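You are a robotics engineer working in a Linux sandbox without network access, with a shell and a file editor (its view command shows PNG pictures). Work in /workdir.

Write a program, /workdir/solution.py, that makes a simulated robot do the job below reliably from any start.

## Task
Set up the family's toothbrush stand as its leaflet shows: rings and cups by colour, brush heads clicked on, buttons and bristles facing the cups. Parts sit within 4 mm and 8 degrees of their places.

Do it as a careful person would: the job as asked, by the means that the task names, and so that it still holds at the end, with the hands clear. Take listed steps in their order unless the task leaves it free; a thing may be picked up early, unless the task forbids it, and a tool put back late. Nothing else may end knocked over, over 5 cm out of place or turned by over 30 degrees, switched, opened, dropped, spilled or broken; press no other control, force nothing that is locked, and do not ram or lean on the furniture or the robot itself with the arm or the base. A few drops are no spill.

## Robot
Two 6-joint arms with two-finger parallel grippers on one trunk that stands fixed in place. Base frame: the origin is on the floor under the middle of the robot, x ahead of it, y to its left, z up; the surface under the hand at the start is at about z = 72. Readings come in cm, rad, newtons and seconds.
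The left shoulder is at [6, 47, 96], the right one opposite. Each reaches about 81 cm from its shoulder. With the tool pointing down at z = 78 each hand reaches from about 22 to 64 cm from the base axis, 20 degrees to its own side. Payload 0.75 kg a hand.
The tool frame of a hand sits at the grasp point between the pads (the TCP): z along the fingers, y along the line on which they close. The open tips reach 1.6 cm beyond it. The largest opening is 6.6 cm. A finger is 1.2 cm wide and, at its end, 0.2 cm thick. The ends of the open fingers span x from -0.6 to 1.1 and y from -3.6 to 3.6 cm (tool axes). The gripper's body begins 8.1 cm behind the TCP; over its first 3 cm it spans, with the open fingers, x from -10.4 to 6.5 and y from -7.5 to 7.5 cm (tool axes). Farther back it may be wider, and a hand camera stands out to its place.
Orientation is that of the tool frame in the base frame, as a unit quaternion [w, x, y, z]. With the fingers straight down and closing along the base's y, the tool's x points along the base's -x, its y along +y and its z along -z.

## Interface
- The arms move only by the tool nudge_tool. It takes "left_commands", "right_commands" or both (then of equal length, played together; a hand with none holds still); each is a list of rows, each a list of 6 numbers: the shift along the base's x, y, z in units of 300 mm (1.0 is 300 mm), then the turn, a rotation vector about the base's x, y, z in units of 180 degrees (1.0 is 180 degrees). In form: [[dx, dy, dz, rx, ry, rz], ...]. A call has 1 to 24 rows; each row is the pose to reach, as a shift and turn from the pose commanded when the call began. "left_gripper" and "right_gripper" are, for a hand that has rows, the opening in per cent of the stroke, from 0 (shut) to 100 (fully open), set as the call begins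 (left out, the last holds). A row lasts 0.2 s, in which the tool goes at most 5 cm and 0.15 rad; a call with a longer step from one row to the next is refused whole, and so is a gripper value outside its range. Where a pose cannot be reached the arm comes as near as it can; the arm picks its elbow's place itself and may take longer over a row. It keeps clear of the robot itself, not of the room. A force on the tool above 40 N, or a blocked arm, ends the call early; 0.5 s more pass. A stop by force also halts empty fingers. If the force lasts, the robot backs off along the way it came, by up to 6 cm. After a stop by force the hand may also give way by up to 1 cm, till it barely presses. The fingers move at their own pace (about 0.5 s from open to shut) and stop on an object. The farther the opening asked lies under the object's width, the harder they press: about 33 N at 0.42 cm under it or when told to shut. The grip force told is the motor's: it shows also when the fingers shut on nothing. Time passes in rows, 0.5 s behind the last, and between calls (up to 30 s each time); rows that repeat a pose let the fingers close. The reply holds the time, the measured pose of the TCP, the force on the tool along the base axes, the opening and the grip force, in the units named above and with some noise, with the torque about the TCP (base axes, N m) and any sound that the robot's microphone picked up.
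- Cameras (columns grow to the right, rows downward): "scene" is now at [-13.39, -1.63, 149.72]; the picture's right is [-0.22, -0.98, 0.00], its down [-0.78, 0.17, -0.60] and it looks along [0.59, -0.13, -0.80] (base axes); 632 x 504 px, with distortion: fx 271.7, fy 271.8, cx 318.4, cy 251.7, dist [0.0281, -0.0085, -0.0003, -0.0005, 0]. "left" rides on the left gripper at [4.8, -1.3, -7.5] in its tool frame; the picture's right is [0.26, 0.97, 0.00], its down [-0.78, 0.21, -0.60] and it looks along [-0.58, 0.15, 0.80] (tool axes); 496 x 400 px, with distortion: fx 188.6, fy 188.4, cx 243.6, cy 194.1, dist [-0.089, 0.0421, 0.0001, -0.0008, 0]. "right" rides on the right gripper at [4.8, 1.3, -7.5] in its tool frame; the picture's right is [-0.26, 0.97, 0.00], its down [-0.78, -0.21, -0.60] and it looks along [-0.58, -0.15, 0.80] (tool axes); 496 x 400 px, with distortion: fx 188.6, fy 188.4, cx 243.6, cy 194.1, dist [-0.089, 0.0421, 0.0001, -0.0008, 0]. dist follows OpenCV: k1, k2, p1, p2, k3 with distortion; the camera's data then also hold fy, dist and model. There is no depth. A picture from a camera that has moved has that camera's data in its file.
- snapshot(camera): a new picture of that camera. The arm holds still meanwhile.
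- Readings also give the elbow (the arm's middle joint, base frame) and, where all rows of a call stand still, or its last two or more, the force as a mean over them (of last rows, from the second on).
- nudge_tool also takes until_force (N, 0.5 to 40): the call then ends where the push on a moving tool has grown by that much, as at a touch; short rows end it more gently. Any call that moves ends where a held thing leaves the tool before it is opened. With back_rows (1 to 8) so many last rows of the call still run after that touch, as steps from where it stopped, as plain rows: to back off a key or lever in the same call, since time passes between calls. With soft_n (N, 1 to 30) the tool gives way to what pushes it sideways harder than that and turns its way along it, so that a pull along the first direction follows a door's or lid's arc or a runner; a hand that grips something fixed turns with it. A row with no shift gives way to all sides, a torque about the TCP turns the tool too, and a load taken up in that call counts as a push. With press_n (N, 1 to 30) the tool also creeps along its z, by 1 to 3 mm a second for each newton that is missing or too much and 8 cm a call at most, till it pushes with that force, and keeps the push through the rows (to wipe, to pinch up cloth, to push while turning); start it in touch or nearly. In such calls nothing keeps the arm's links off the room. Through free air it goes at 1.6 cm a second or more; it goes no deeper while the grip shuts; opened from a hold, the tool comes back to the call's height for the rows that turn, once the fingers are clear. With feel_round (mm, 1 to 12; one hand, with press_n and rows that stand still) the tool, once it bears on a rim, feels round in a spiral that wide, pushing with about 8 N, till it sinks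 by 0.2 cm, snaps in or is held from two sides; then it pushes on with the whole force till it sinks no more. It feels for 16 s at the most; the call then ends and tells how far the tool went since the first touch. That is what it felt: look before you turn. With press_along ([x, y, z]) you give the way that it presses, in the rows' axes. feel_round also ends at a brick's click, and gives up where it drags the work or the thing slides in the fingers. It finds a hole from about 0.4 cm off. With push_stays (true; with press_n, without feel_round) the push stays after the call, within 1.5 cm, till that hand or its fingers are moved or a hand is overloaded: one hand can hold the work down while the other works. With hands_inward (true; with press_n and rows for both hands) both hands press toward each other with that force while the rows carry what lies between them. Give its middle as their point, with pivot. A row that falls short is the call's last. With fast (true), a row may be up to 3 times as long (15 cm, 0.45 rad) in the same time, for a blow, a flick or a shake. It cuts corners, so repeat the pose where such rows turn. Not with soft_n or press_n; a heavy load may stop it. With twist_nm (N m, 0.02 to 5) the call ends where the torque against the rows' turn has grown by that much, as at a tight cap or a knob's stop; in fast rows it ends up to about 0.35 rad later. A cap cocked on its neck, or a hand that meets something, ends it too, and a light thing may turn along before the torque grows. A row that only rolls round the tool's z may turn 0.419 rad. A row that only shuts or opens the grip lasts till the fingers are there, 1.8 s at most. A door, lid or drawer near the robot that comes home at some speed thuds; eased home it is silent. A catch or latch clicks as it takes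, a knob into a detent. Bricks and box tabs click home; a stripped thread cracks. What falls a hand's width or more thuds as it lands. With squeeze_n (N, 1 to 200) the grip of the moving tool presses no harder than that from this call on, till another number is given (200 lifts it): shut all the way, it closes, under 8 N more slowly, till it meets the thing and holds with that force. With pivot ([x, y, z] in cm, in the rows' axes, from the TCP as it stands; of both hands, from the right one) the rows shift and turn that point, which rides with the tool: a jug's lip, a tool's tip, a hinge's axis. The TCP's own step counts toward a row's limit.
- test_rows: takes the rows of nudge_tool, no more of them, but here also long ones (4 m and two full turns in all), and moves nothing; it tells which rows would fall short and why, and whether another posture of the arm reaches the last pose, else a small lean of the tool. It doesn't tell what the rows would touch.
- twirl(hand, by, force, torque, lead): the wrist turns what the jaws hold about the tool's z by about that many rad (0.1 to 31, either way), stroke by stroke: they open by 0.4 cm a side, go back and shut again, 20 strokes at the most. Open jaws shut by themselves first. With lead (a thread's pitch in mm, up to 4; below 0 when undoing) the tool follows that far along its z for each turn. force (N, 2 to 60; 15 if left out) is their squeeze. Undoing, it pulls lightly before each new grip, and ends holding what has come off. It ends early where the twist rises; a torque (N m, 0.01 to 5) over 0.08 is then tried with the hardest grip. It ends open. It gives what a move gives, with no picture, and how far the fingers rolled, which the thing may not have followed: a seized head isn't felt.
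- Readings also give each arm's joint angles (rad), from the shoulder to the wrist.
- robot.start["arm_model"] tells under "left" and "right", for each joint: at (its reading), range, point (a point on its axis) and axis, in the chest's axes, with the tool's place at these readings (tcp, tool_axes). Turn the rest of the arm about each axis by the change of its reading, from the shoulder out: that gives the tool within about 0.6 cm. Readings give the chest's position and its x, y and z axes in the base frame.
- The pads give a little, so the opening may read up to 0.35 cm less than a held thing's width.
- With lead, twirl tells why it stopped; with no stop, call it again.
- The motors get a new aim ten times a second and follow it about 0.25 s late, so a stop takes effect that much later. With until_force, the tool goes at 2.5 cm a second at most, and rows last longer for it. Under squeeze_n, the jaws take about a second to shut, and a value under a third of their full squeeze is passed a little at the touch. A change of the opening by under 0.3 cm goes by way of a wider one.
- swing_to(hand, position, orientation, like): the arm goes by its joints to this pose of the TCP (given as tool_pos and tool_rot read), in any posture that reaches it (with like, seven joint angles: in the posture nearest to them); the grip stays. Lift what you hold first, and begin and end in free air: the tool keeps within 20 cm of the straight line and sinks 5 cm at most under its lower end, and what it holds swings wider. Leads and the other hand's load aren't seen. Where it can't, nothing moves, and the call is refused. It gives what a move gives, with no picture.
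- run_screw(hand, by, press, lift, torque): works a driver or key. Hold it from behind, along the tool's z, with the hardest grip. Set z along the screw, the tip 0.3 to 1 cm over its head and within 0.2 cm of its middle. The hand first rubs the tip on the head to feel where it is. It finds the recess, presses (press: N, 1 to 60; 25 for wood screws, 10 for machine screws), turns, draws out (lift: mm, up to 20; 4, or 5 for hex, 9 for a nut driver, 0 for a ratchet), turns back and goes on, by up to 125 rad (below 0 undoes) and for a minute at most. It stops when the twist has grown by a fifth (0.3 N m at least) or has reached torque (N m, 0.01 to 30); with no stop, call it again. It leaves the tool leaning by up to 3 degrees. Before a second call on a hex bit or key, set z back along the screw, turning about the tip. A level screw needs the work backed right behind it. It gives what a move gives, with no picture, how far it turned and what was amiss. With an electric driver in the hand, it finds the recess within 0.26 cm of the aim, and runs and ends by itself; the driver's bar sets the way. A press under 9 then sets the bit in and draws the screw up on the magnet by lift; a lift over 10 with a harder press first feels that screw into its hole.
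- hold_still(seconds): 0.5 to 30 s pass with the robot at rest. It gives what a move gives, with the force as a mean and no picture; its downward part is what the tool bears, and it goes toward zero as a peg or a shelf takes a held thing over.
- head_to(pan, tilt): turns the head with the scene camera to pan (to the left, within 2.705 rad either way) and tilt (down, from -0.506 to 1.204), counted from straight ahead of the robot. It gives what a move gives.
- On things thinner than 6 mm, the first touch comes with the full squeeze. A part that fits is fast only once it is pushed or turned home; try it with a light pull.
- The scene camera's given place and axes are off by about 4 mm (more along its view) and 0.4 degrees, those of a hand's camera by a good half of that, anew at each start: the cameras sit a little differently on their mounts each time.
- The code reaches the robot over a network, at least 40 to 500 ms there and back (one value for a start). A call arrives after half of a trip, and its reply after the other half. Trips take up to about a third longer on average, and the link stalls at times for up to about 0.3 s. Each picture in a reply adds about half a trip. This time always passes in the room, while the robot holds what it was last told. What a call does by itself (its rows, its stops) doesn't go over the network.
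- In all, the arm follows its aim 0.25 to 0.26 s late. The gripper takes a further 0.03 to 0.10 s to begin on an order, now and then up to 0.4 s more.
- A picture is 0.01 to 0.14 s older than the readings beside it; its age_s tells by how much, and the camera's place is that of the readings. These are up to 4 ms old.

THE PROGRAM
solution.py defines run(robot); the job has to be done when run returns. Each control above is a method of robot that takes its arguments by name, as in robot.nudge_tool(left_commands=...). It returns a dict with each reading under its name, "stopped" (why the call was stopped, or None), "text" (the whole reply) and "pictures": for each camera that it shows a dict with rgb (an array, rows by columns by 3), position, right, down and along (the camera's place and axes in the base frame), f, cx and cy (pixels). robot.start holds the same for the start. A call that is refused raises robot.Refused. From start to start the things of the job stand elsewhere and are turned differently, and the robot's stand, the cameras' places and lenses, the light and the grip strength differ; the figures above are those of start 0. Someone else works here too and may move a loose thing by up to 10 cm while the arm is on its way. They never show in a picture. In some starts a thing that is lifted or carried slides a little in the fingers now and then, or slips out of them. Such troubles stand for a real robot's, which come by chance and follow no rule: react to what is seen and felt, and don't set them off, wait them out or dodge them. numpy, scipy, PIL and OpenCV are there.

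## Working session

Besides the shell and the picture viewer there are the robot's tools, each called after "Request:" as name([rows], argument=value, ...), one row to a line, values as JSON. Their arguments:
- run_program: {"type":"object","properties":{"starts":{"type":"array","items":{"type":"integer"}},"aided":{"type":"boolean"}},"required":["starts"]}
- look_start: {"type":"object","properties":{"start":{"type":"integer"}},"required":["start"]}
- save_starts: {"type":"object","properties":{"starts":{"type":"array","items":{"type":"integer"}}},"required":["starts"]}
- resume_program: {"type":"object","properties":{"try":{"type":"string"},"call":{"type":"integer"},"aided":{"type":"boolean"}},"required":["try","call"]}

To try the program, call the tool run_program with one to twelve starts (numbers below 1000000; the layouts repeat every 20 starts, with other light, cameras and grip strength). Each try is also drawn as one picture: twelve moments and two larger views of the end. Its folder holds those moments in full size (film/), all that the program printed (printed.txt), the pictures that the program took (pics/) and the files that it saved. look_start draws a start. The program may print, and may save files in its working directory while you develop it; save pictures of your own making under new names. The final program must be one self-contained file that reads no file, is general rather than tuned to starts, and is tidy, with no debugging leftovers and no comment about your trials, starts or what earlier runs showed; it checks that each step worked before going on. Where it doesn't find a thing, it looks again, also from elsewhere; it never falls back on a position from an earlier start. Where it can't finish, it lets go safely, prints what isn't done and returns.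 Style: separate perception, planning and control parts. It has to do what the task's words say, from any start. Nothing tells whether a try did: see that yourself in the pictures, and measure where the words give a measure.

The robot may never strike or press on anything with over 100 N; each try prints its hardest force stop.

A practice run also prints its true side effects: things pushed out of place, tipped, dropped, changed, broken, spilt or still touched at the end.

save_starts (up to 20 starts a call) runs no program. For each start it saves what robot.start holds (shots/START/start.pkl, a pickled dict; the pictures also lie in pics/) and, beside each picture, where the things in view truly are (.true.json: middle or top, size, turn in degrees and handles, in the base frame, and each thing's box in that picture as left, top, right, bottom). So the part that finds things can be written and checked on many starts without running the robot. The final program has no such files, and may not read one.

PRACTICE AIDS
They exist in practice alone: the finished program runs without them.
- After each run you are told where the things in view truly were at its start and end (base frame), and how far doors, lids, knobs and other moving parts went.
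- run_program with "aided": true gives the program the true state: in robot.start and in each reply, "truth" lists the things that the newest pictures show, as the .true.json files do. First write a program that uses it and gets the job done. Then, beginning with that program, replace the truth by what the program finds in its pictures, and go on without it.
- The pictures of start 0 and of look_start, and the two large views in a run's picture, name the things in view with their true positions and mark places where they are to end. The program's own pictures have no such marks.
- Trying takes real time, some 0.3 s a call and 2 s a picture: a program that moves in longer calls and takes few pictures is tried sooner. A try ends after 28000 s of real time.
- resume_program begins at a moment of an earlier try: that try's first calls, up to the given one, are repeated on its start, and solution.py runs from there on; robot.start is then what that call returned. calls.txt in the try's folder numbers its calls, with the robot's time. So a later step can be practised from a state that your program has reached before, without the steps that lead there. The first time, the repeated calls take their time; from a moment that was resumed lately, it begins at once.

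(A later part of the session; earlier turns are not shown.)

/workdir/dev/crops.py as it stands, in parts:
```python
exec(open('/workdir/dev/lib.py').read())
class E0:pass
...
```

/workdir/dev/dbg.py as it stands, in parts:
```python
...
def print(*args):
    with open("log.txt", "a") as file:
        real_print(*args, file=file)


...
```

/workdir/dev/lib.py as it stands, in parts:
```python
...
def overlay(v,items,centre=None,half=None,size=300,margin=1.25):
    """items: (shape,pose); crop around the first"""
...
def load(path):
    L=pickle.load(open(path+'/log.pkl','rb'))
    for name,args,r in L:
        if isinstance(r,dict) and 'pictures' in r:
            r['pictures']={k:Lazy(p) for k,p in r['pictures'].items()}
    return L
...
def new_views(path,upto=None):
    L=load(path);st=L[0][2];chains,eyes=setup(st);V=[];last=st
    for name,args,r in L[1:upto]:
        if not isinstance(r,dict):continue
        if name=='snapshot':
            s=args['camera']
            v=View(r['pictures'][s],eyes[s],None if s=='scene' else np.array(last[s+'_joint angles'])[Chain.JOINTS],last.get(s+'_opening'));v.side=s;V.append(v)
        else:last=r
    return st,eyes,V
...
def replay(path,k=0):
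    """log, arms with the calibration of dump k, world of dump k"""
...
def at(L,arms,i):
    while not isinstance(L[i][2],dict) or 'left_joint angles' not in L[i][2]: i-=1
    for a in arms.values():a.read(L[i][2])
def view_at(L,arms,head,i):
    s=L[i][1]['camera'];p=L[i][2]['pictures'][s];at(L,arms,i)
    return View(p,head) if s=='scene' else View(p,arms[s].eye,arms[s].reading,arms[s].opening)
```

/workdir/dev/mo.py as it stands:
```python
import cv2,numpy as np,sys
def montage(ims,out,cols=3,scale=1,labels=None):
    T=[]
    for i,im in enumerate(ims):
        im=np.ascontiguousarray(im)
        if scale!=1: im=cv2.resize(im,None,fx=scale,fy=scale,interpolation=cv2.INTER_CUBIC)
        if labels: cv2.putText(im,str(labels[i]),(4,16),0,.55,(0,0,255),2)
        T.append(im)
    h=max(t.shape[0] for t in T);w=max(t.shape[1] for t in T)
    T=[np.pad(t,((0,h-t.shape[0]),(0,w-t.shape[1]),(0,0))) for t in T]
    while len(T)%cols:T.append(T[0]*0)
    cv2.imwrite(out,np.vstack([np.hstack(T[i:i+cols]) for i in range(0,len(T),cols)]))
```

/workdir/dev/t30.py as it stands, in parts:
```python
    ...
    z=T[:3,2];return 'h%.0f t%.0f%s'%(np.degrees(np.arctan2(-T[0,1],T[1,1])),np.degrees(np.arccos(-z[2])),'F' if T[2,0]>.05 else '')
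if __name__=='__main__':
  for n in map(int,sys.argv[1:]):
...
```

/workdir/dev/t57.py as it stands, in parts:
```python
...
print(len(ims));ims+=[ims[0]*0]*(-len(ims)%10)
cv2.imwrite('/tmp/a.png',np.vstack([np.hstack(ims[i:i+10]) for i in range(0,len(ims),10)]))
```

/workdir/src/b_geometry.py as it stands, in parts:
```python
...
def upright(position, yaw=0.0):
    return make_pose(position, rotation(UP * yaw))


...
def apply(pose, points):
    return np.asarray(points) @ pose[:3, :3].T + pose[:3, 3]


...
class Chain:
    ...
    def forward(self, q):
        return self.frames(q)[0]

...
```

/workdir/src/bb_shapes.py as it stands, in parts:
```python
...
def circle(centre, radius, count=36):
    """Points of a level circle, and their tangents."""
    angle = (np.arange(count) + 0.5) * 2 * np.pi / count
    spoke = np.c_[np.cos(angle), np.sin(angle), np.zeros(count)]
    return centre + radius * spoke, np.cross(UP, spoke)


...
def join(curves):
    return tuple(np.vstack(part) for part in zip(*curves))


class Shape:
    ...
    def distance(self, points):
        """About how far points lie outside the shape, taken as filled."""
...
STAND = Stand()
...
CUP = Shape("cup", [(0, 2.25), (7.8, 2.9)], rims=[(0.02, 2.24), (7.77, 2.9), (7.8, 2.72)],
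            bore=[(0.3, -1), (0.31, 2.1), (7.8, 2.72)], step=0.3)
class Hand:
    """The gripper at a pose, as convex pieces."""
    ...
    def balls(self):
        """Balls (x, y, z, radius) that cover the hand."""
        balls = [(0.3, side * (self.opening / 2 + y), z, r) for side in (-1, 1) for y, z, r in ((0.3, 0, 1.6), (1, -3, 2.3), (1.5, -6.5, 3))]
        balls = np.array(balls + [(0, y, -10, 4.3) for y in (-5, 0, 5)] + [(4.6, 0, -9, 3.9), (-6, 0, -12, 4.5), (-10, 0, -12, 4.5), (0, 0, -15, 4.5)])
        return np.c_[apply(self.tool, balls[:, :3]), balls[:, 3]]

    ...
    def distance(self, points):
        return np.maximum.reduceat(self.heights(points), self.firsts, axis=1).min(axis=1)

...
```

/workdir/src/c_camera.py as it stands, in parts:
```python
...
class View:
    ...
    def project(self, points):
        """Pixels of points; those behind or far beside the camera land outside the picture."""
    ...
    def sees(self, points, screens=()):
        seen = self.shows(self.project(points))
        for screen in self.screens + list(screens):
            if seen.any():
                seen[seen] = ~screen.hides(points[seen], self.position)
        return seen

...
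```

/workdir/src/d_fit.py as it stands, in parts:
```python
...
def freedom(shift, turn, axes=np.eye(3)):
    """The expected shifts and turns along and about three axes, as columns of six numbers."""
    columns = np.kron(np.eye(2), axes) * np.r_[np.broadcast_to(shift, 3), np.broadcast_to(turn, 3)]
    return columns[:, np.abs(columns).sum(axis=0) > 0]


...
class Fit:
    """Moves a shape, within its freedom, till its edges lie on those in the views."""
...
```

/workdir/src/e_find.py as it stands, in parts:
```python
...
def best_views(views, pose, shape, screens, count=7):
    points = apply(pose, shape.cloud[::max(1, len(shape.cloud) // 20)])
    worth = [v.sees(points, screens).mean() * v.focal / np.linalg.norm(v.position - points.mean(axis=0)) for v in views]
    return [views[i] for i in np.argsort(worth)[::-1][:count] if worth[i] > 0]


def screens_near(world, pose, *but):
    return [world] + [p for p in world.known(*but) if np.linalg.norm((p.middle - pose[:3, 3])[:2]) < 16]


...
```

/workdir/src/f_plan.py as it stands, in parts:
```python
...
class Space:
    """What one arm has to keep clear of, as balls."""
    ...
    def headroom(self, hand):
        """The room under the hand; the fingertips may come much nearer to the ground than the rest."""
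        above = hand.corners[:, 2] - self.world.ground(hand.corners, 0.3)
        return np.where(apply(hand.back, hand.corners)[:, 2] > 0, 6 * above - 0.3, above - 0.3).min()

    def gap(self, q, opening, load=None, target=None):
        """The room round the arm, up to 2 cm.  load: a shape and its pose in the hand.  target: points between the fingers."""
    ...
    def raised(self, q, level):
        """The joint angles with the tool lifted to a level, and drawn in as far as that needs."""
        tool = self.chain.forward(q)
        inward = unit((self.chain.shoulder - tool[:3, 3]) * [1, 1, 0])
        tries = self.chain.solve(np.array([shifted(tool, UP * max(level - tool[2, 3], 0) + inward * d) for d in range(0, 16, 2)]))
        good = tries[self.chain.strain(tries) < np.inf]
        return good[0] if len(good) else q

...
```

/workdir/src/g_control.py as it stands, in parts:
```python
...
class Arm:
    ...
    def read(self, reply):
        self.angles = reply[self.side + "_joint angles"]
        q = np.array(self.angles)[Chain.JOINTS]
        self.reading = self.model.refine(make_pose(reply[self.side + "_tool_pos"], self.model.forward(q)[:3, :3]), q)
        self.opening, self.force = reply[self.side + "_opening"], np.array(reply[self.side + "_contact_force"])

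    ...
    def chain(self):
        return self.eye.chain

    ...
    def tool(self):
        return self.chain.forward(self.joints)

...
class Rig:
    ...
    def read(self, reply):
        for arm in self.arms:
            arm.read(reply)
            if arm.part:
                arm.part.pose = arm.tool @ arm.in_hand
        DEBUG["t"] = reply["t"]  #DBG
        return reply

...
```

```bash
cd /workdir; for k in 0 3 10; do echo == $k; awk '/^handle 1/{exit} {print}' runs/015_start$k/log.txt | grep -i "True\|ring\|blue cup" | cut -c1-100 | head -24; done; grep presence runs/015_start{3,7,0,2}/log.txt | cut -c1-70 | uniq -c | sort -k1 -n -r | head -12; grep -v "cand\|glide" runs/015_start10/log.txt | awk '/^pink cup 1/{f=1} f' | cut -c1-140 | grep -v "^   at [0-9]"
```

```text
== 0
  cand blue cup False 0.45 sup 0.53 mark 0.00 n 1197 [ 42.9 -25.2  72.7]
  cand blue ring False 0.49 sup 0.44 mark 0.00 n 582 [27.5 -0.5 72.2]
  cand blue ring False 0.40 sup 0.16 mark 0.00 n 568 [ 80.8 -47.4  71.8]
  cand blue ring False 0.39 sup 0.24 mark 0.00 n 585 [47.  13.4 74. ]
  cand blue ring False 0.19 sup 0.18 mark 0.00 n 561 [ 44.2 -28.3  71.9]
  cand blue ring False 0.15 sup 0.07 mark 0.00 n 545 [ 44.3 -22.1  72.7]
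  cand pink ring False 0.63 sup 0.47 mark 0.00 n 552 [25.7  8.8 71.9]
  cand green ring False 0.54 sup 0.49 mark 0.00 n 572 [26.7 -6.5 72. ]
  cand yellow ring False 0.58 sup 0.73 mark 0.00 n 587 [33.9  3.3 72.8]
  cand blue ring True 0.57 sup 0.39 mark 0.00 n 413 [27.7 -0.5 72.9]
  cand blue ring True 0.43 sup 0.43 mark 0.00 n 393 [46.7 12.7 74.5]
  cand blue ring True 0.39 sup 0.17 mark 0.00 n 467 [ 80.6 -51.   73.6]
  cand blue ring True 0.38 sup 0.20 mark 0.00 n 458 [ 81.  -42.1  73.4]
  cand blue ring True 0.26 sup 0.08 mark 0.00 n 345 [ 43.9 -22.7  73.7]
  cand blue ring True 0.21 sup 0.16 mark 0.00 n 499 [ 43.2 -28.3  73.4]
  cand blue ring False 0.55 sup 0.47 mark 0.00 n 588 [27.5 -0.5 72.2]
== 3
  cand blue cup False 0.50 sup 0.52 mark 0.00 n 1212 [ 44.  -18.5  73.1]
  cand blue ring False 0.58 sup 0.60 mark 0.00 n 586 [28.3  4.1 73.1]
  cand pink ring False 0.75 sup 0.66 mark 0.00 n 565 [26.5 18.9 72.2]
  cand green ring False 0.60 sup 0.44 mark 0.00 n 582 [26.9 -0.8 72.4]
  cand green ring False 0.32 sup 0.25 mark 0.00 n 585 [ 55.2 -29.   72.4]
  cand green ring False 0.32 sup 0.17 mark 0.00 n 585 [ 53.1 -41.3  72.3]
  cand green ring False 0.30 sup 0.15 mark 0.00 n 585 [ 54.6 -43.8  72.2]
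  cand green ring False 0.26 sup 0.21 mark 0.00 n 555 [ 65.  -46.5  72.3]
  cand yellow ring False 0.66 sup 0.74 mark 0.00 n 586 [28.5  9.9 73.1]
  cand green ring True 0.49 sup 0.26 mark 0.00 n 508 [26.3 -1.2 73.5]
  cand green ring True 0.30 sup 0.28 mark 0.00 n 472 [ 52.2 -42.3  73.2]
  cand green ring True 0.30 sup 0.33 mark 0.00 n 457 [46.8  0.7 75.6]
  cand green ring True 0.28 sup 0.17 mark 0.00 n 401 [42.5 34.3 74.4]
  cand green ring True 0.26 sup 0.20 mark 0.00 n 391 [40.2 33.5 73.9]
  cand green ring True 0.24 sup 0.13 mark 0.00 n 446 [ 64.6 -46.8  73.2]
  cand green ring True 0.23 sup 0.08 mark 0.00 n 332 [41.  27.2 74.6]
  cand green ring True 0.22 sup 0.22 mark 0.00 n 447 [ 54.8 -28.2  73.3]
  cand green ring True 0.22 sup 0.17 mark 0.00 n 496 [ 60.3 -28.4  73.4]
  cand green ring True 0.21 sup 0.15 mark 0.00 n 489 [ 73.5 -39.2  73.5]
  cand green ring False 0.58 sup 0.41 mark 0.00 n 588 [27.  -0.9 72.4]
  cand green ring False 0.30 sup 0.17 mark 0.00 n 575 [ 54.7 -44.   72.3]
  cand green ring False 0.28 sup 0.18 mark 0.00 n 556 [ 65.1 -46.4  72.2]
  cand green ring False 0.27 sup 0.25 mark 0.00 n 585 [ 55.2 -29.1  72.3]
  cand green ring False 0.24 sup 0.26 mark 0.00 n 587 [47.1  1.4 74.4]
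== 10
  cand blue cup False 0.48 sup 0.41 mark 0.00 n 1136 [ 42.  -23.5  73.2]
  cand blue cup False 0.27 sup 0.10 mark 0.00 n 991 [ 80.3 -48.9  72.2]
  cand blue cup False 0.22 sup 0.12 mark 0.00 n 1126 [ 79.5 -38.2  72.3]
  cand blue ring False 0.78 sup 0.61 mark 0.00 n 583 [31.  -2.  73.1]
  cand pink ring False 0.77 sup 0.71 mark 0.00 n 588 [31.5  6.6 73. ]
  cand green ring False 0.78 sup 0.53 mark 0.00 n 588 [28.7 -7.6 73. ]
  cand yellow ring False 0.62 sup 0.68 mark 0.00 n 587 [34.   2.1 73.1]
  cand blue cup True 0.35 sup 0.22 mark 0.00 n 1117 [ 42.5 -19.4  75.5]
  cand blue cup True 0.31 sup 0.20 mark 0.00 n 1123 [ 80.4 -51.5  74.1]
  cand blue cup True 0.31 sup 0.23 mark 0.00 n 1153 [ 80.7 -42.7  73.3]
  cand blue cup False 0.47 sup 0.39 mark 0.00 n 1141 [ 42.2 -23.5  73.1]
  cand blue cup False 0.29 sup 0.13 mark 0.00 n 1161 [ 80.2 -49.   72.1]
  cand blue cup False 0.21 sup 0.10 mark 0.00 n 1181 [ 80.2 -38.1  72.2]
  cand blue cup True 0.37 sup 0.24 mark 0.00 n 1194 [ 80.5 -51.5  74.2]
  cand blue cup True 0.34 sup 0.25 mark 0.00 n 1162 [ 41.7 -19.4  75.6]
  cand blue cup True 0.33 sup 0.19 mark 0.00 n 1190 [ 80.  -42.9  73.9]
     23 runs/015_start3/log.txt:   presence riG:0
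     15 runs/015_start3/log.txt:   presence riG:0
      8 runs/015_start2/log.txt:   presence 
      5 runs/015_start7/log.txt:   presence riB:2
      5 runs/015_start0/log.txt:   presence tuO:5
      5 runs/015_start0/log.txt:   presence riB:1
      4 runs/015_start3/log.txt:   presence riG:2
      3 runs/015_start0/log.txt:   presence riB:1
      3 runs/015_start0/log.txt:   presence 
      2 runs/015_start7/log.txt:   presence riB:3
      2 runs/015_start7/log.txt:   presence riB:2 riY:6
      2 runs/015_start7/log.txt:   presence riB:2 riY:6
pink cup 1 left final 0.4 h-160 t35 h-10 t35 3107.9 1666
   presence 
   seen 0.62 mark 0.00 n 183 [-0.09 -0.07  0.06] lean 0.5 turn 0.0
   at grasp [ 0.7 -1.1 -0.7]
   gripped 5.4 5.51 [ 0.6 -0.9 -0.8]
   held 0.75 n 127 spread 0.04 [ 0.14 -0.02 -0.09] [ 0.2 -0.2 -0.1] 5.4
   goal fit 0.37 n 790 spread 0.03 [ 0.14  0.12 -0.13] [array([ 0.,  0., -0.]), array([-0.06, -0.12,  0.08])]
   held 0.51 n 251 spread 0.02 [ 0.07 -0.02  0.12] [ 0.2  0.9 -0.1] 5.4
   hover aside 0.21 above 0.03 lean 0.8 turn 0.0 3164.4 1687
   down [ 2.4 -0.3  1.2] [-2.9  4.4  0.7] 3171.4 1692
   goal fit 0.36 n 884 spread 0.12 [0.06 0.07 0.01] [array([0.02, 0.09, 0.02]), array([ 0.02, -0.05, -0.02])]
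   seat 0.56 mark 1.00 aside 0.15 above -0.16 lean 1.2 turn 0.0 3175.6 1696
green cup 2 left final 1.7 h70 t35 h-40 t35 3243.2 1739
   presence 
   seen 0.65 mark 0.00 n 184 [-0.16  0.23 -0.03] lean 0.9 turn 0.0
   at grasp [-0.2  0.2 -0.5]
   gripped 5.26 5.51 [-0.3  0.5 -0.5]
   held 0.56 n 126 spread 0.04 [-0.06 -0.   -0.13] [ 0.3 -0.2 -0.2] 5.26
   goal fit 0.29 n 670 spread 0.03 [ 0.17 -0.   -0.09] [array([ 0.,  0., -0.]), array([-0.07, -0.21,  0.11])]
Trying again: the place of the green cup isn't seen.
   held 0.61 n 125 spread 0.04 [0.01 0.01 0.02] [ 0.1  0.2 -0.1] 5.25
green cup 2 left final 1.7 None h-40 t35 3307.7 1764
   goal fit 0.31 n 664 spread 0.03 [0.1  0.12 0.08] [array([0., 0., 0.]), array([-0.05, -0.14,  0.02])]
   held 0.54 n 221 spread 0.02 [ 0.05 -0.02 -0.03] [-0.2 -1.   0.1] 5.25
   hover aside 0.32 above 0.35 lean 1.3 turn 0.0 3318.4 1770
   goal fit 0.30 n 659 spread 0.04 [ 0.17  0.03 -0.07] [array([ 0.,  0., -0.]), array([-0.09, -0.21,  0.11])]
   held 0.58 n 228 spread 0.02 [ 0.01 -0.01 -0.01] [ 0.1  1.  -0.1] 5.25
   hover aside 0.07 above 0.33 lean 0.9 turn 0.0 3321.0 1773
   again [ 3.  -2.5  4.8] [-4.1  5.9  7.8]
   wiggled [ 3.1 -4.1 -2.2] [ 4.4 -5.3  3. ]
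   down [ 3.6 -3.8 -1.9] [ 1.1 -0.7  0.2] 3334.1 1780
   goal fit 0.30 n 667 spread 0.12 [ 0.09 -0.01  0.02] [array([ 0.08,  0.03, -0.04]), array([-0.03, -0.03,  0.05])]
Trying again: the place of the green cup isn't seen.
green cup 2 right final 1.0 h20 t35 h20 t35 3410.0 1829
   presence 
   seen 0.52 mark 0.00 n 158 [-0.02  0.13 -0.07] lean 1.1 turn 0.0
   at grasp [ 0.9 -0.8 -0.4]
   gripped 5.38 5.51 [ 1.1 -0.7 -0.6]
   held 0.55 n 130 spread 0.04 [-0.23  0.04  0.1 ] [-0.7 -1.2  0.5] 5.38
   goal fit 0.39 n 725 spread 0.03 [-0.03  0.09  0.07] [array([-0.,  0.,  0.]), array([ 0.06, -0.08,  0.04])]
   held 0.51 n 255 spread 0.02 [ 0.04 -0.01 -0.09] [-0.   0.1  0. ] 5.38
   hover aside 0.08 above 0.26 lean 0.2 turn 0.0 3452.3 1846
   down [-0.4 -0.4 -2.5] [-3.3 -2.9  0.9] 3459.5 1851
   goal fit 0.39 n 866 spread 0.12 [-0.    0.05  0.02] [array([ 0.02,  0.07, -0.08]), array([-0.02, -0.04,  0.1 ])]
   seat 0.57 mark 1.00 aside 0.04 above -0.24 lean 1.0 turn 0.0 3463.8 1855
Trying again: a cup wasn't found.
Trying again: a cup wasn't found.
Trying again: a cup wasn't found.
Trying again: a cup wasn't found.
Trying again: a cup wasn't found.
yellow cup 3 right final 0.8 h-70 t26 h50 t25 3858.1 2098
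   presence 
   seen 0.56 mark 0.00 n 182 [-0.05  0.17 -0.08] lean 1.3 turn 0.0
   at grasp [ 1.1  0.6 -0.6]
   gripped 5.46 5.5 [ 0.7  0.3 -0.8]
   held 0.60 n 132 spread 0.04 [0.17 0.07 0.25] [-0.9  0.7  0.4] 5.46
   goal fit 0.00 n 0 spread 0.25 [0. 0. 0.] []
Trying again: the place of the yellow cup isn't seen.
   held 0.55 n 132 spread 0.04 [-0.01 -0.02  0.  ] [ 0.1 -0.  -0. ] 5.46
yellow cup 3 right final 0.6 None h70 t26 3950.8 2123
   goal fit 0.21 n 749 spread 0.04 [-0.01  0.32 -0.21] [array([-0.,  0., -0.]), array([0.04, 0.08, 0.03])]
Trying again: the place of the yellow cup isn't seen.
   held 0.54 n 130 spread 0.04 [ 0.02 -0.01 -0.09] [ 0.  -0.1 -0. ] 5.46
yellow cup 3 right final 0.6 None h70 t26 3998.0 2135
   goal fit 0.23 n 745 spread 0.04 [-0.    0.34 -0.27] [array([-0.,  0., -0.]), array([0.06, 0.1 , 0.04])]
Trying again: the place of the yellow cup isn't seen.
   held 0.55 n 132 spread 0.04 [-0.   -0.01  0.02] [ 0.  0. -0.] 5.46
yellow cup 3 right final 0.6 None h70 t26 4046.2 2147
   goal fit 0.23 n 766 spread 0.04 [ 0.    0.29 -0.19] [array([ 0.,  0., -0.]), array([-0.18, -0.03,  0.14])]
Trying again: the place of the yellow cup isn't seen.
   held 0.55 n 131 spread 0.04 [-0.02  0.01 -0.01] [-0.1 -0.2  0. ] 5.46
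yellow cup 3 right final 0.6 None h70 t25 4094.3 2159
   goal fit 0.21 n 748 spread 0.04 [ 0.02  0.27 -0.17] [array([ 0.,  0., -0.]), array([-0.18, -0.03,  0.16])]
Trying again: the place of the yellow cup isn't seen.
```

```bash
cd /workdir; export OMP_NUM_THREADS=1; cat > dev/t58.py <<'E'
# jumps of things that no hand is near; slips
import pickle,sys,numpy as np
for run in sys.argv[1:]:
    L=pickle.load(open(f'/workdir/runs/{run}/log.pkl','rb'));last={};pt=None;out=[]
    for i,(n,a,r) in enumerate(L):
        if not isinstance(r,dict) or 'truth' not in r:continue
        if 'left_tool_pos' in r:tools=np.array([r['left_tool_pos'],r['right_tool_pos']]);op=[r['left_opening'],r['right_opening']]
        for t in r['truth']:
            if any(k in t['name'] for k in('handle','head')):
                continue
            c=np.array(t['centre']);d=np.linalg.norm(tools-c,axis=1);k=t['name']
            held=d.min()<7 and op[d.argmin()]<6
            if k in last and not held and not last[k][1] and np.linalg.norm(c-last[k][0])>.5 and i-last[k][2]<60:out.append('%d-%d t%.0f %s %s->%s hand %.0f'%(last[k][2],i,r.get('t',0),k,last[k][0],c,d.min()))
            last[k]=(c,held,i)
    print(run,*out[:8],sep='\n  ')
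E
python3 dev/t58.py 015_start{0,1,2,3,7,10}; cat runs/015_start10/printed.txt | tail -5; grep -v "cand" runs/015_start2/log.txt | tail -16 | cut -c1-150
```

```text
015_start0
015_start1
015_start2
  225-226 t448 green name ring [29.8 -7.9 73.3]->[ 35.6 -10.8  73.4] hand 11
015_start3
015_start7
015_start10
  480-481 t894 green name ring [29.1 -7.7 73.3]->[32.1 -9.9 73.4] hand 10
  481-482 t894 green name ring [32.1 -9.9 73.4]->[ 33.3 -10.7  73.3] hand 11
  1756-1757 t3299 blue rinsing cup [ 42.5 -23.5  76.8]->[ 43.4 -23.4  77.2] hand 11
  1760-1761 t3304 blue rinsing cup [ 43.3 -23.3  77.2]->[ 42.2 -23.1  76.8] hand 19
  1766-1767 t3318 blue rinsing cup [ 42.2 -23.1  76.8]->[ 43.2 -23.1  77.2] hand 10
  1787-1788 t3352 blue rinsing cup [ 42.5 -22.3  77.3]->[ 41.1 -21.9  76.8] hand 18
   presence 
STOP None t: 447.7 left_tool_pos: [29.69, 41.71, 99.96] left_tool_rot: [0.082, 0.272, 0.957, -0.055] left_contact_force: [0.9, 0.1, -0.2] left_ft_torq
Trying again: the arm was stopped: out of reach.
   at 448.5 227
green ring 2 right final 1.9 h0 t33 h40 t35 448.5 227
   presence riG:0
Trying again: the green ring isn't seen where it was.
   at 453.6 231
green ring 2 right staged 6.0 h40 t0 h-110 t0 518.3 273
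   presence 
   seen 0.72 mark 0.00 n 82 [-0.01  0.02  0.02] lean 0.2 turn 0.0
   at grasp [-0.1  0.   0.1]
   gripped 2.22 2.32 [-0.7 -0.  -0.1]
   held 0.43 n 58 spread 0.11 [ 0.06  0.05 -0.1 ] [0.1 0.  0. ] 2.22
Trying again: no way was found for the right arm.
   at 564.0 285
```

```bash
cd /workdir; export OMP_NUM_THREADS=1 OPENBLAS_NUM_THREADS=1; cat > dev/t59.py <<'E'
exec(open('/workdir/dev/lib.py').read())
L,arms,head,w=replay('runs/015_start10',-1)
I=[i for i in range(2123,2135) if L[i][0]=='snapshot'][-2:]+[i for i in range(1764,1771) if L[i][0]=='snapshot'][-1:]
ims=[]
for i in I:
    v=view_at(L,arms,head,i);im=v.rgb[...,::-1].copy();P=apply(w.stand,STAND.creases[0]);s=v.sees(P,screens_near(w,w.stand))
    for u in v.project(P[s]):cv2.circle(im,tuple(np.rint(u*16).astype(int)),10,(0,0,255),-1,cv2.LINE_AA,4)
    ims.append(im)
V=[view_at(L,arms,head,i) for i in range(1,41) if L[i][0]=='snapshot']
p=upright((42.3,-23.5,73.1));V=best_views(V,p,CUP,[w],6)
f=Fit(CUP,p,V,freedom((.3,.3,.06),(.008,.008,0)),screens=[w]);print(f.support)
b=np.hstack([overlay(v,[(CUP,f.pose)],size=248) for v in V])
cv2.imwrite('/tmp/a.png',np.vstack([np.hstack(ims),b]))
E
python3 dev/t59.py
```

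```text
0.4226398698789236
```

View /tmp/a.png

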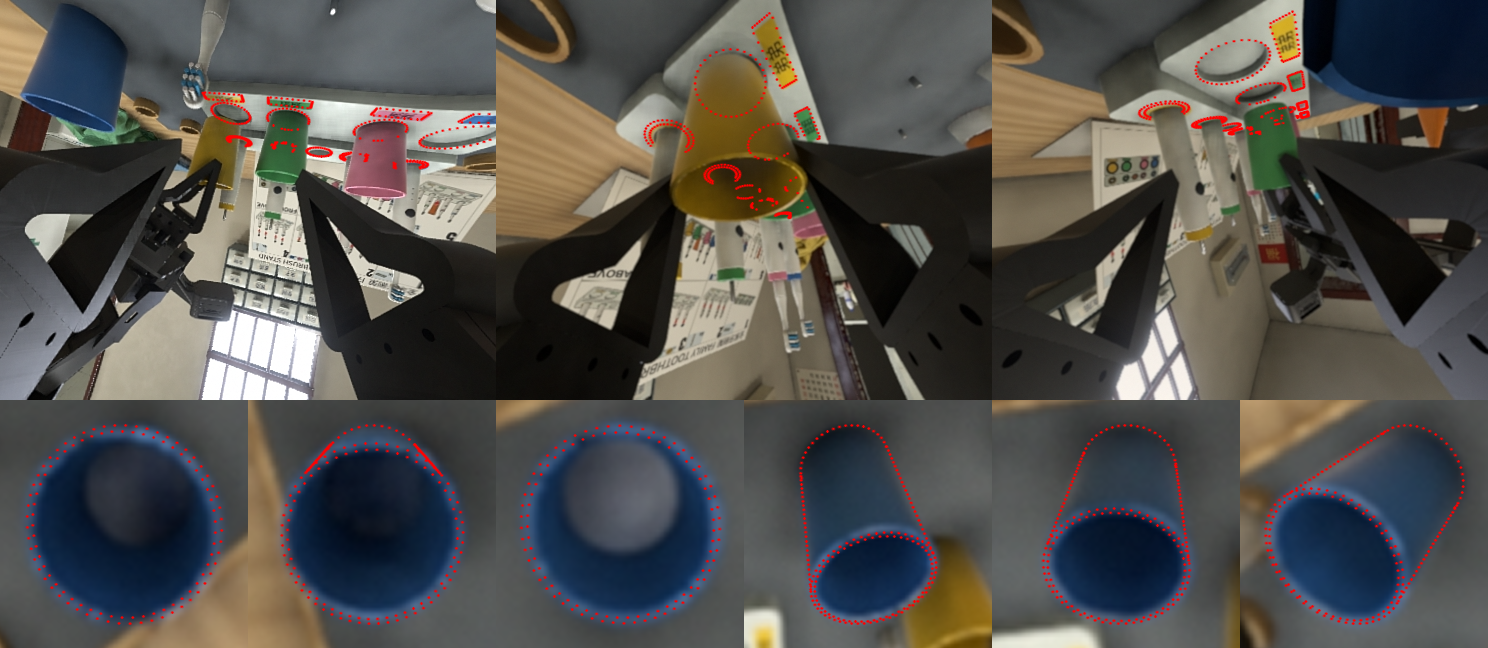

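```bash
cd /workdir; export OMP_NUM_THREADS=1 OPENBLAS_NUM_THREADS=1; cat > dev/t60.py <<'E'
exec(open('/workdir/dev/lib.py').read())
def state(run,call):
    D=pickle.load(open(f'runs/{run}/dumps.pkl','rb'));k=max(i for i,d in enumerate(D) if d['call']<=call)
    L,arms,head,w=replay('runs/'+run,k);at(L,arms,min(call,len(L))-1);return L,arms,w
def why(sp,q,op):
    hand=Hand(sp.chain.forward(q),op);d=hand.distance(sp.balls[:,:3])-sp.balls[:,3];i=d.argmin()
    return 'gap %.2f head %.2f ball %.2f %s local %s'%(sp.gap(q,op),sp.headroom(hand),d[i],sp.balls[i].round(1),apply(hand.back,sp.balls[i,:3]).round(1))
if __name__=='__main__':
  for run,call,side in (('015_start1',865,'right'),('015_start1',694,'left'),('015_start10',1198,'right'),('015_start1',841,'right')):
    L,arms,w=state(run,call);a=arms[side];o=arms['left' if side=='right' else 'right'];sp=Space(w,a,o)
    print(run,call,a.tool[:3,3],a.opening,o.tool[:3,3],why(sp,a.joints,a.opening))
    for z in (1,2,3,5,8,12):
        q=sp.raised(a.joints,a.tool[2,3]+z);print('   ',z,sp.chain.forward(q)[:3,3].round(1),why(sp,q,a.opening))
E
python3 dev/t60.py
```

```text
015_start1 865 [34.282 -7.993 83.151] 5.54 [29.932 42.027 99.879] gap 0.40 head 10.28 ball 0.40 [32.  -7.7 83.3  0.4] local [-1.3  1.9  0.5]
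    1 [34.3 -8.  84.2] gap 0.37 head 11.28 ball 0.37 [32.  -7.7 84.5  0.4] local [-1.3  1.9  0.3]
    2 [34.3 -8.  85.2] gap 0.31 head 12.28 ball 0.31 [32.  -7.9 85.7  0.4] local [-1.2  2.   0.1]
    3 [34.3 -8.  86.2] gap 0.32 head 13.28 ball 0.32 [32.  -7.9 85.7  0.4] local [-0.8  2.   1. ]
    5 [34.3 -8.  88.2] gap 0.75 head 15.28 ball 0.75 [32.  -7.9 85.7  0.4] local [0.1 2.  2.8]
    8 [34.3 -8.  91.2] gap 2.00 head 18.28 ball 3.43 [32.  -7.9 85.7  0.4] local [1.5 1.9 5.4]
    12 [34.3 -8.  95.2] gap 2.00 head 22.28 ball 6.99 [32.  -7.9 85.7  0.4] local [3.3 1.9 9. ]
015_start1 694 [56.406 16.781 93.313] 3.75 [ 30.101 -42.004 100.07 ] gap 2.00 head 18.95 ball 3.90 [57.  13.8 88.   0.4] local [-1.4 -0.8  5.9]
    1 [56.4 16.8 94.3] gap 2.00 head 19.95 ball 4.86 [57.  13.8 88.   0.4] local [-1.1 -0.8  6.9]
    2 [56.4 16.8 95.3] gap 2.00 head 20.95 ball 5.82 [57.  13.8 88.   0.4] local [-0.9 -0.9  7.8]
    3 [56.4 16.8 96.3] gap 2.00 head 21.95 ball 6.41 [57.1  6.9 90.1  0.4] local [-7.5 -3.3  8.4]
    5 [56.4 16.8 98.3] gap 2.00 head 23.95 ball 6.26 [56.5  6.9 92.5  0.4] local [-7.3 -3.8  8. ]
    8 [ 56.4  16.8 101.3] gap 2.00 head 26.95 ball 7.83 [57.1  6.8 93.6  0.4] local [-7.1 -3.3  9.8]
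    12 [ 54.7  17.8 105.3] gap 2.00 head 31.95 ball 12.17 [57.1  6.8 93.6  0.4] local [-7.5 -2.3 14.2]
015_start10 1198 [ 30.085 -41.879 100.06 ] 6.58 [ 30.116  42.002 100.191] gap 2.00 head 28.47 ball 12.97 [ 30.4 -39.8  85.1   0.4] local [ 1.2  1.5 15. ]
    1 [ 30.1 -41.9 101.1] gap 2.00 head 29.47 ball 13.96 [ 30.4 -39.8  85.1   0.4] local [ 1.4  1.5 16. ]
    2 [ 30.1 -41.9 102.1] gap 2.00 head 30.47 ball 14.94 [ 30.4 -39.8  85.1   0.4] local [ 1.6  1.5 16.9]
    3 [ 30.1 -41.9 103.1] gap 2.00 head 31.47 ball 15.92 [ 30.4 -39.8  85.1   0.4] local [ 1.8  1.5 17.9]
    5 [ 30.1 -41.9 105.1] gap 2.00 head 33.47 ball 17.89 [ 30.4 -39.8  85.1   0.4] local [ 2.1  1.5 19.9]
    8 [ 30.1 -41.9 108.1] gap 2.00 head 36.47 ball 20.84 [ 30.4 -39.8  85.1   0.4] local [ 2.7  1.5 22.8]
    12 [ 30.1 -41.9 112.1] gap 2.00 head 40.47 ball 24.40 [ 30.4 -39.8  85.1   0.4] local [ 3.4  1.5 26.8]
015_start1 841 [ 30.06  -42.004 100.101] 6.6 [29.973 42.009 99.996] gap 2.00 head 28.65 ball 16.57 [ 48.7 -35.9  84.6   0.4] local [-15.8  -5.7  18.6]
    1 [ 30.1 -42.  101.1] gap 2.00 head 29.65 ball 17.55 [ 48.7 -35.9  84.6   0.4] local [-15.6  -5.7  19.6]
    2 [ 30.1 -42.  102.1] gap 2.00 head 30.65 ball 18.54 [ 48.7 -35.9  84.6   0.4] local [-15.4  -5.7  20.5]
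    3 [ 30.1 -42.  103.1] gap 2.00 head 31.65 ball 19.52 [ 48.7 -35.9  84.6   0.4] local [-15.2  -5.7  21.5]
    5 [ 30.1 -42.  105.1] gap 2.00 head 33.65 ball 21.49 [ 48.7 -35.9  84.6   0.4] local [-14.9  -5.7  23.5]
    8 [ 30.1 -42.  108.1] gap 2.00 head 36.65 ball 24.44 [ 48.7 -35.9  84.6   0.4] local [-14.4  -5.6  26.4]
    12 [ 30.1 -42.  112.1] gap 2.00 head 40.65 ball 28.38 [ 48.7 -35.9  84.6   0.4] local [-13.7  -5.6  30.4]
```

```bash
cd /workdir; export OMP_NUM_THREADS=1; python3 - <<'E'
import pickle,numpy as np
for run,calls in (('015_start1',(372,618,666)),('015_start0',(367,408,431,613)),('015_start10',(758,852,1077))):
    L=pickle.load(open(f'/workdir/runs/{run}/log.pkl','rb'))
    for c in calls:
        s=[]
        for i in range(c-4,c+1):
            T=[t for t in L[i][2].get('truth',[]) if 'head' in t['name'] and t['centre'][0]<45]
            P=[t for t in L[c][2]['truth'] if 'head' in t['name'] and 78<t['centre'][2]<82][0]
            T=[t for t in T if abs(t['centre'][1]-P['centre'][1])<2]
            if T:s.append('%s y%s t%s'%(T[0]['centre'],T[0]['yaw'],T[0]['tilt']))
        print(run,c,' | '.join(s[-3:]))
E
cat dev/t30.py
```

```text
015_start1 372 [38.4, 4.5, 76.8] y-70.0 t1 | [38.3, 4.4, 80.0] y-71.0 t1 | [38.3, 4.4, 80.1] y-71.0 t1
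015_start1 618 [38.3, -2.5, 76.7] y-40.0 t2 | [38.2, -2.5, 79.7] y-41.0 t3 | [38.3, -2.5, 79.7] y-41.0 t3
015_start1 666 [38.4, 11.5, 76.7] y-122.0 t2 | [38.4, 11.5, 79.9] y-122.0 t2 | [38.4, 11.5, 79.9] y-122.0 t2
015_start0 367 [38.3, 4.4, 76.7] y-72.0 t2 | [38.3, 4.4, 80.1] y-72.0 t1 | [38.3, 4.4, 80.1] y-72.0 t1
015_start0 408 [38.4, -2.6, 76.7] y-40.0 t1 | [38.3, -2.7, 79.8] y-40.0 t0 | [38.3, -2.7, 79.8] y-40.0 t0
015_start0 431 [33.0, -4.4, 76.7] y-107.0 t1 | [33.0, -4.5, 80.0] y-107.0 t1 | [33.0, -4.5, 80.0] y-107.0 t1
015_start0 613 [38.4, 11.5, 76.9] y-127.0 t4 | [38.2, 11.6, 80.0] y-127.0 t4 | [38.2, 11.6, 80.0] y-127.0 t4
015_start10 758 [38.3, 4.3, 76.8] y-71.0 t1 | [38.3, 4.4, 80.0] y-71.0 t1 | [38.3, 4.4, 80.0] y-71.0 t1
015_start10 852 [38.4, -2.5, 76.7] y-40.0 t2 | [38.4, -2.3, 79.7] y-39.0 t2 | [38.4, -2.3, 79.7] y-39.0 t2
015_start10 1077 [38.4, 11.6, 76.8] y-119.0 t1 | [38.2, 11.7, 80.0] y-119.0 t1 | [38.2, 11.7, 80.0] y-119.0 t1
exec(open('/workdir/dev/lib.py').read())
st=pickle.load(open('shots/0/start.pkl','rb'));arms=[Arm(s,st) for s in SIDES]
def true_world(n):
    w=World();T=truth(n);off=np.array([t['centre'] for t in T if 'handle' in t['name']]).mean(0)-[54.75,.875,80.1];off[2]=0
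    w.stand=upright(np.array([57.2,.9,75.2])+off);w.tray=w.stand@make_pose((-12.7,0,-2.3));w.tray_size=np.array([16.3,28.4])
    T=T+[dict(name='brush head',centre=np.array([38.4,-9.8,76.7])+off,yaw=-100)]
    for t in T:
        sh=shape_of(t['name']);p=next((p for p in w.parts if p.shape is sh and p.pose is None and (p.colour=='pale' or p.colour in t['name'])),None)
        if p is None:continue
        p.pose=true_pose(t)
        if p.pose[2,3]<71.5:p.pose=shifted(resting(sh,rotation(UP*rad({11:-125,13:-84,14:0}[n]))@rotation([0,np.pi/2,0])),np.r_[t['centre'][:2],72])
        if sh is HANDLE:w.clutter=np.vstack([w.clutter,circle(p.pose[:3,3]+UP*.9,1.7,14)[0]])
    w.clutter=np.vstack([w.clutter,circle(np.array([33,-24.7,73.8])+off,1.9,14)[0],[[66+.2*z,y,72+z]+off for z in range(22) for y in range(-14,16)]])
    return w
def ang(T):
    z=T[:3,2];return 'h%.0f t%.0f%s'%(np.degrees(np.arctan2(-T[0,1],T[1,1])),np.degrees(np.arccos(-z[2])),'F' if T[2,0]>.05 else '')
if __name__=='__main__':
  for n in map(int,sys.argv[1:]):
    w=true_world(n);out=[];t0=time.time()
    for shape in (HANDLE,RING,HEAD,TUBE,CUP):
        for place in ((0,) if shape is TUBE else (1,2,0,3)):
            for leg in range(3):
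                goal=w.goal(shape,place);P=[p for p in w.parts if p.shape is shape and not p.seated and p.place in(None,place)]
                PL=[Planner(w,arms,p) for p in P]
                tr=min(filter(None,[pl.direct(goal) for pl in PL]),key=lambda t:t.cost+.1*np.linalg.norm(t.part.middle-goal[:3,3]),default=None)
                if not tr or tr.cost>9:tr=min(filter(None,[tr,PL[0].staged(goal)]),key=lambda t:t.cost,default=None)
                if not tr:out.append('%s%d NONE'%(shape.kind,place));P[0].pose=goal;P[0].seated=True;P[0].place=place;break
                out.append('%s%d %s%s %.1f'%(shape.kind[:2],place,tr.arm.side[0],'' if tr.final else '*',tr.cost)+(' [%s>%s]'%(ang(tr.part.pose@tr.pick.grasp),ang(tr.goal@tr.place.grasp)) if len(sys.argv)<4 else ''))
                tr.part.pose=tr.goal
                if tr.final:tr.part.seated=True;tr.part.place=place;break
    print(n,'%.0fs'%(time.time()-t0),' | '.join(out),flush=True)
```

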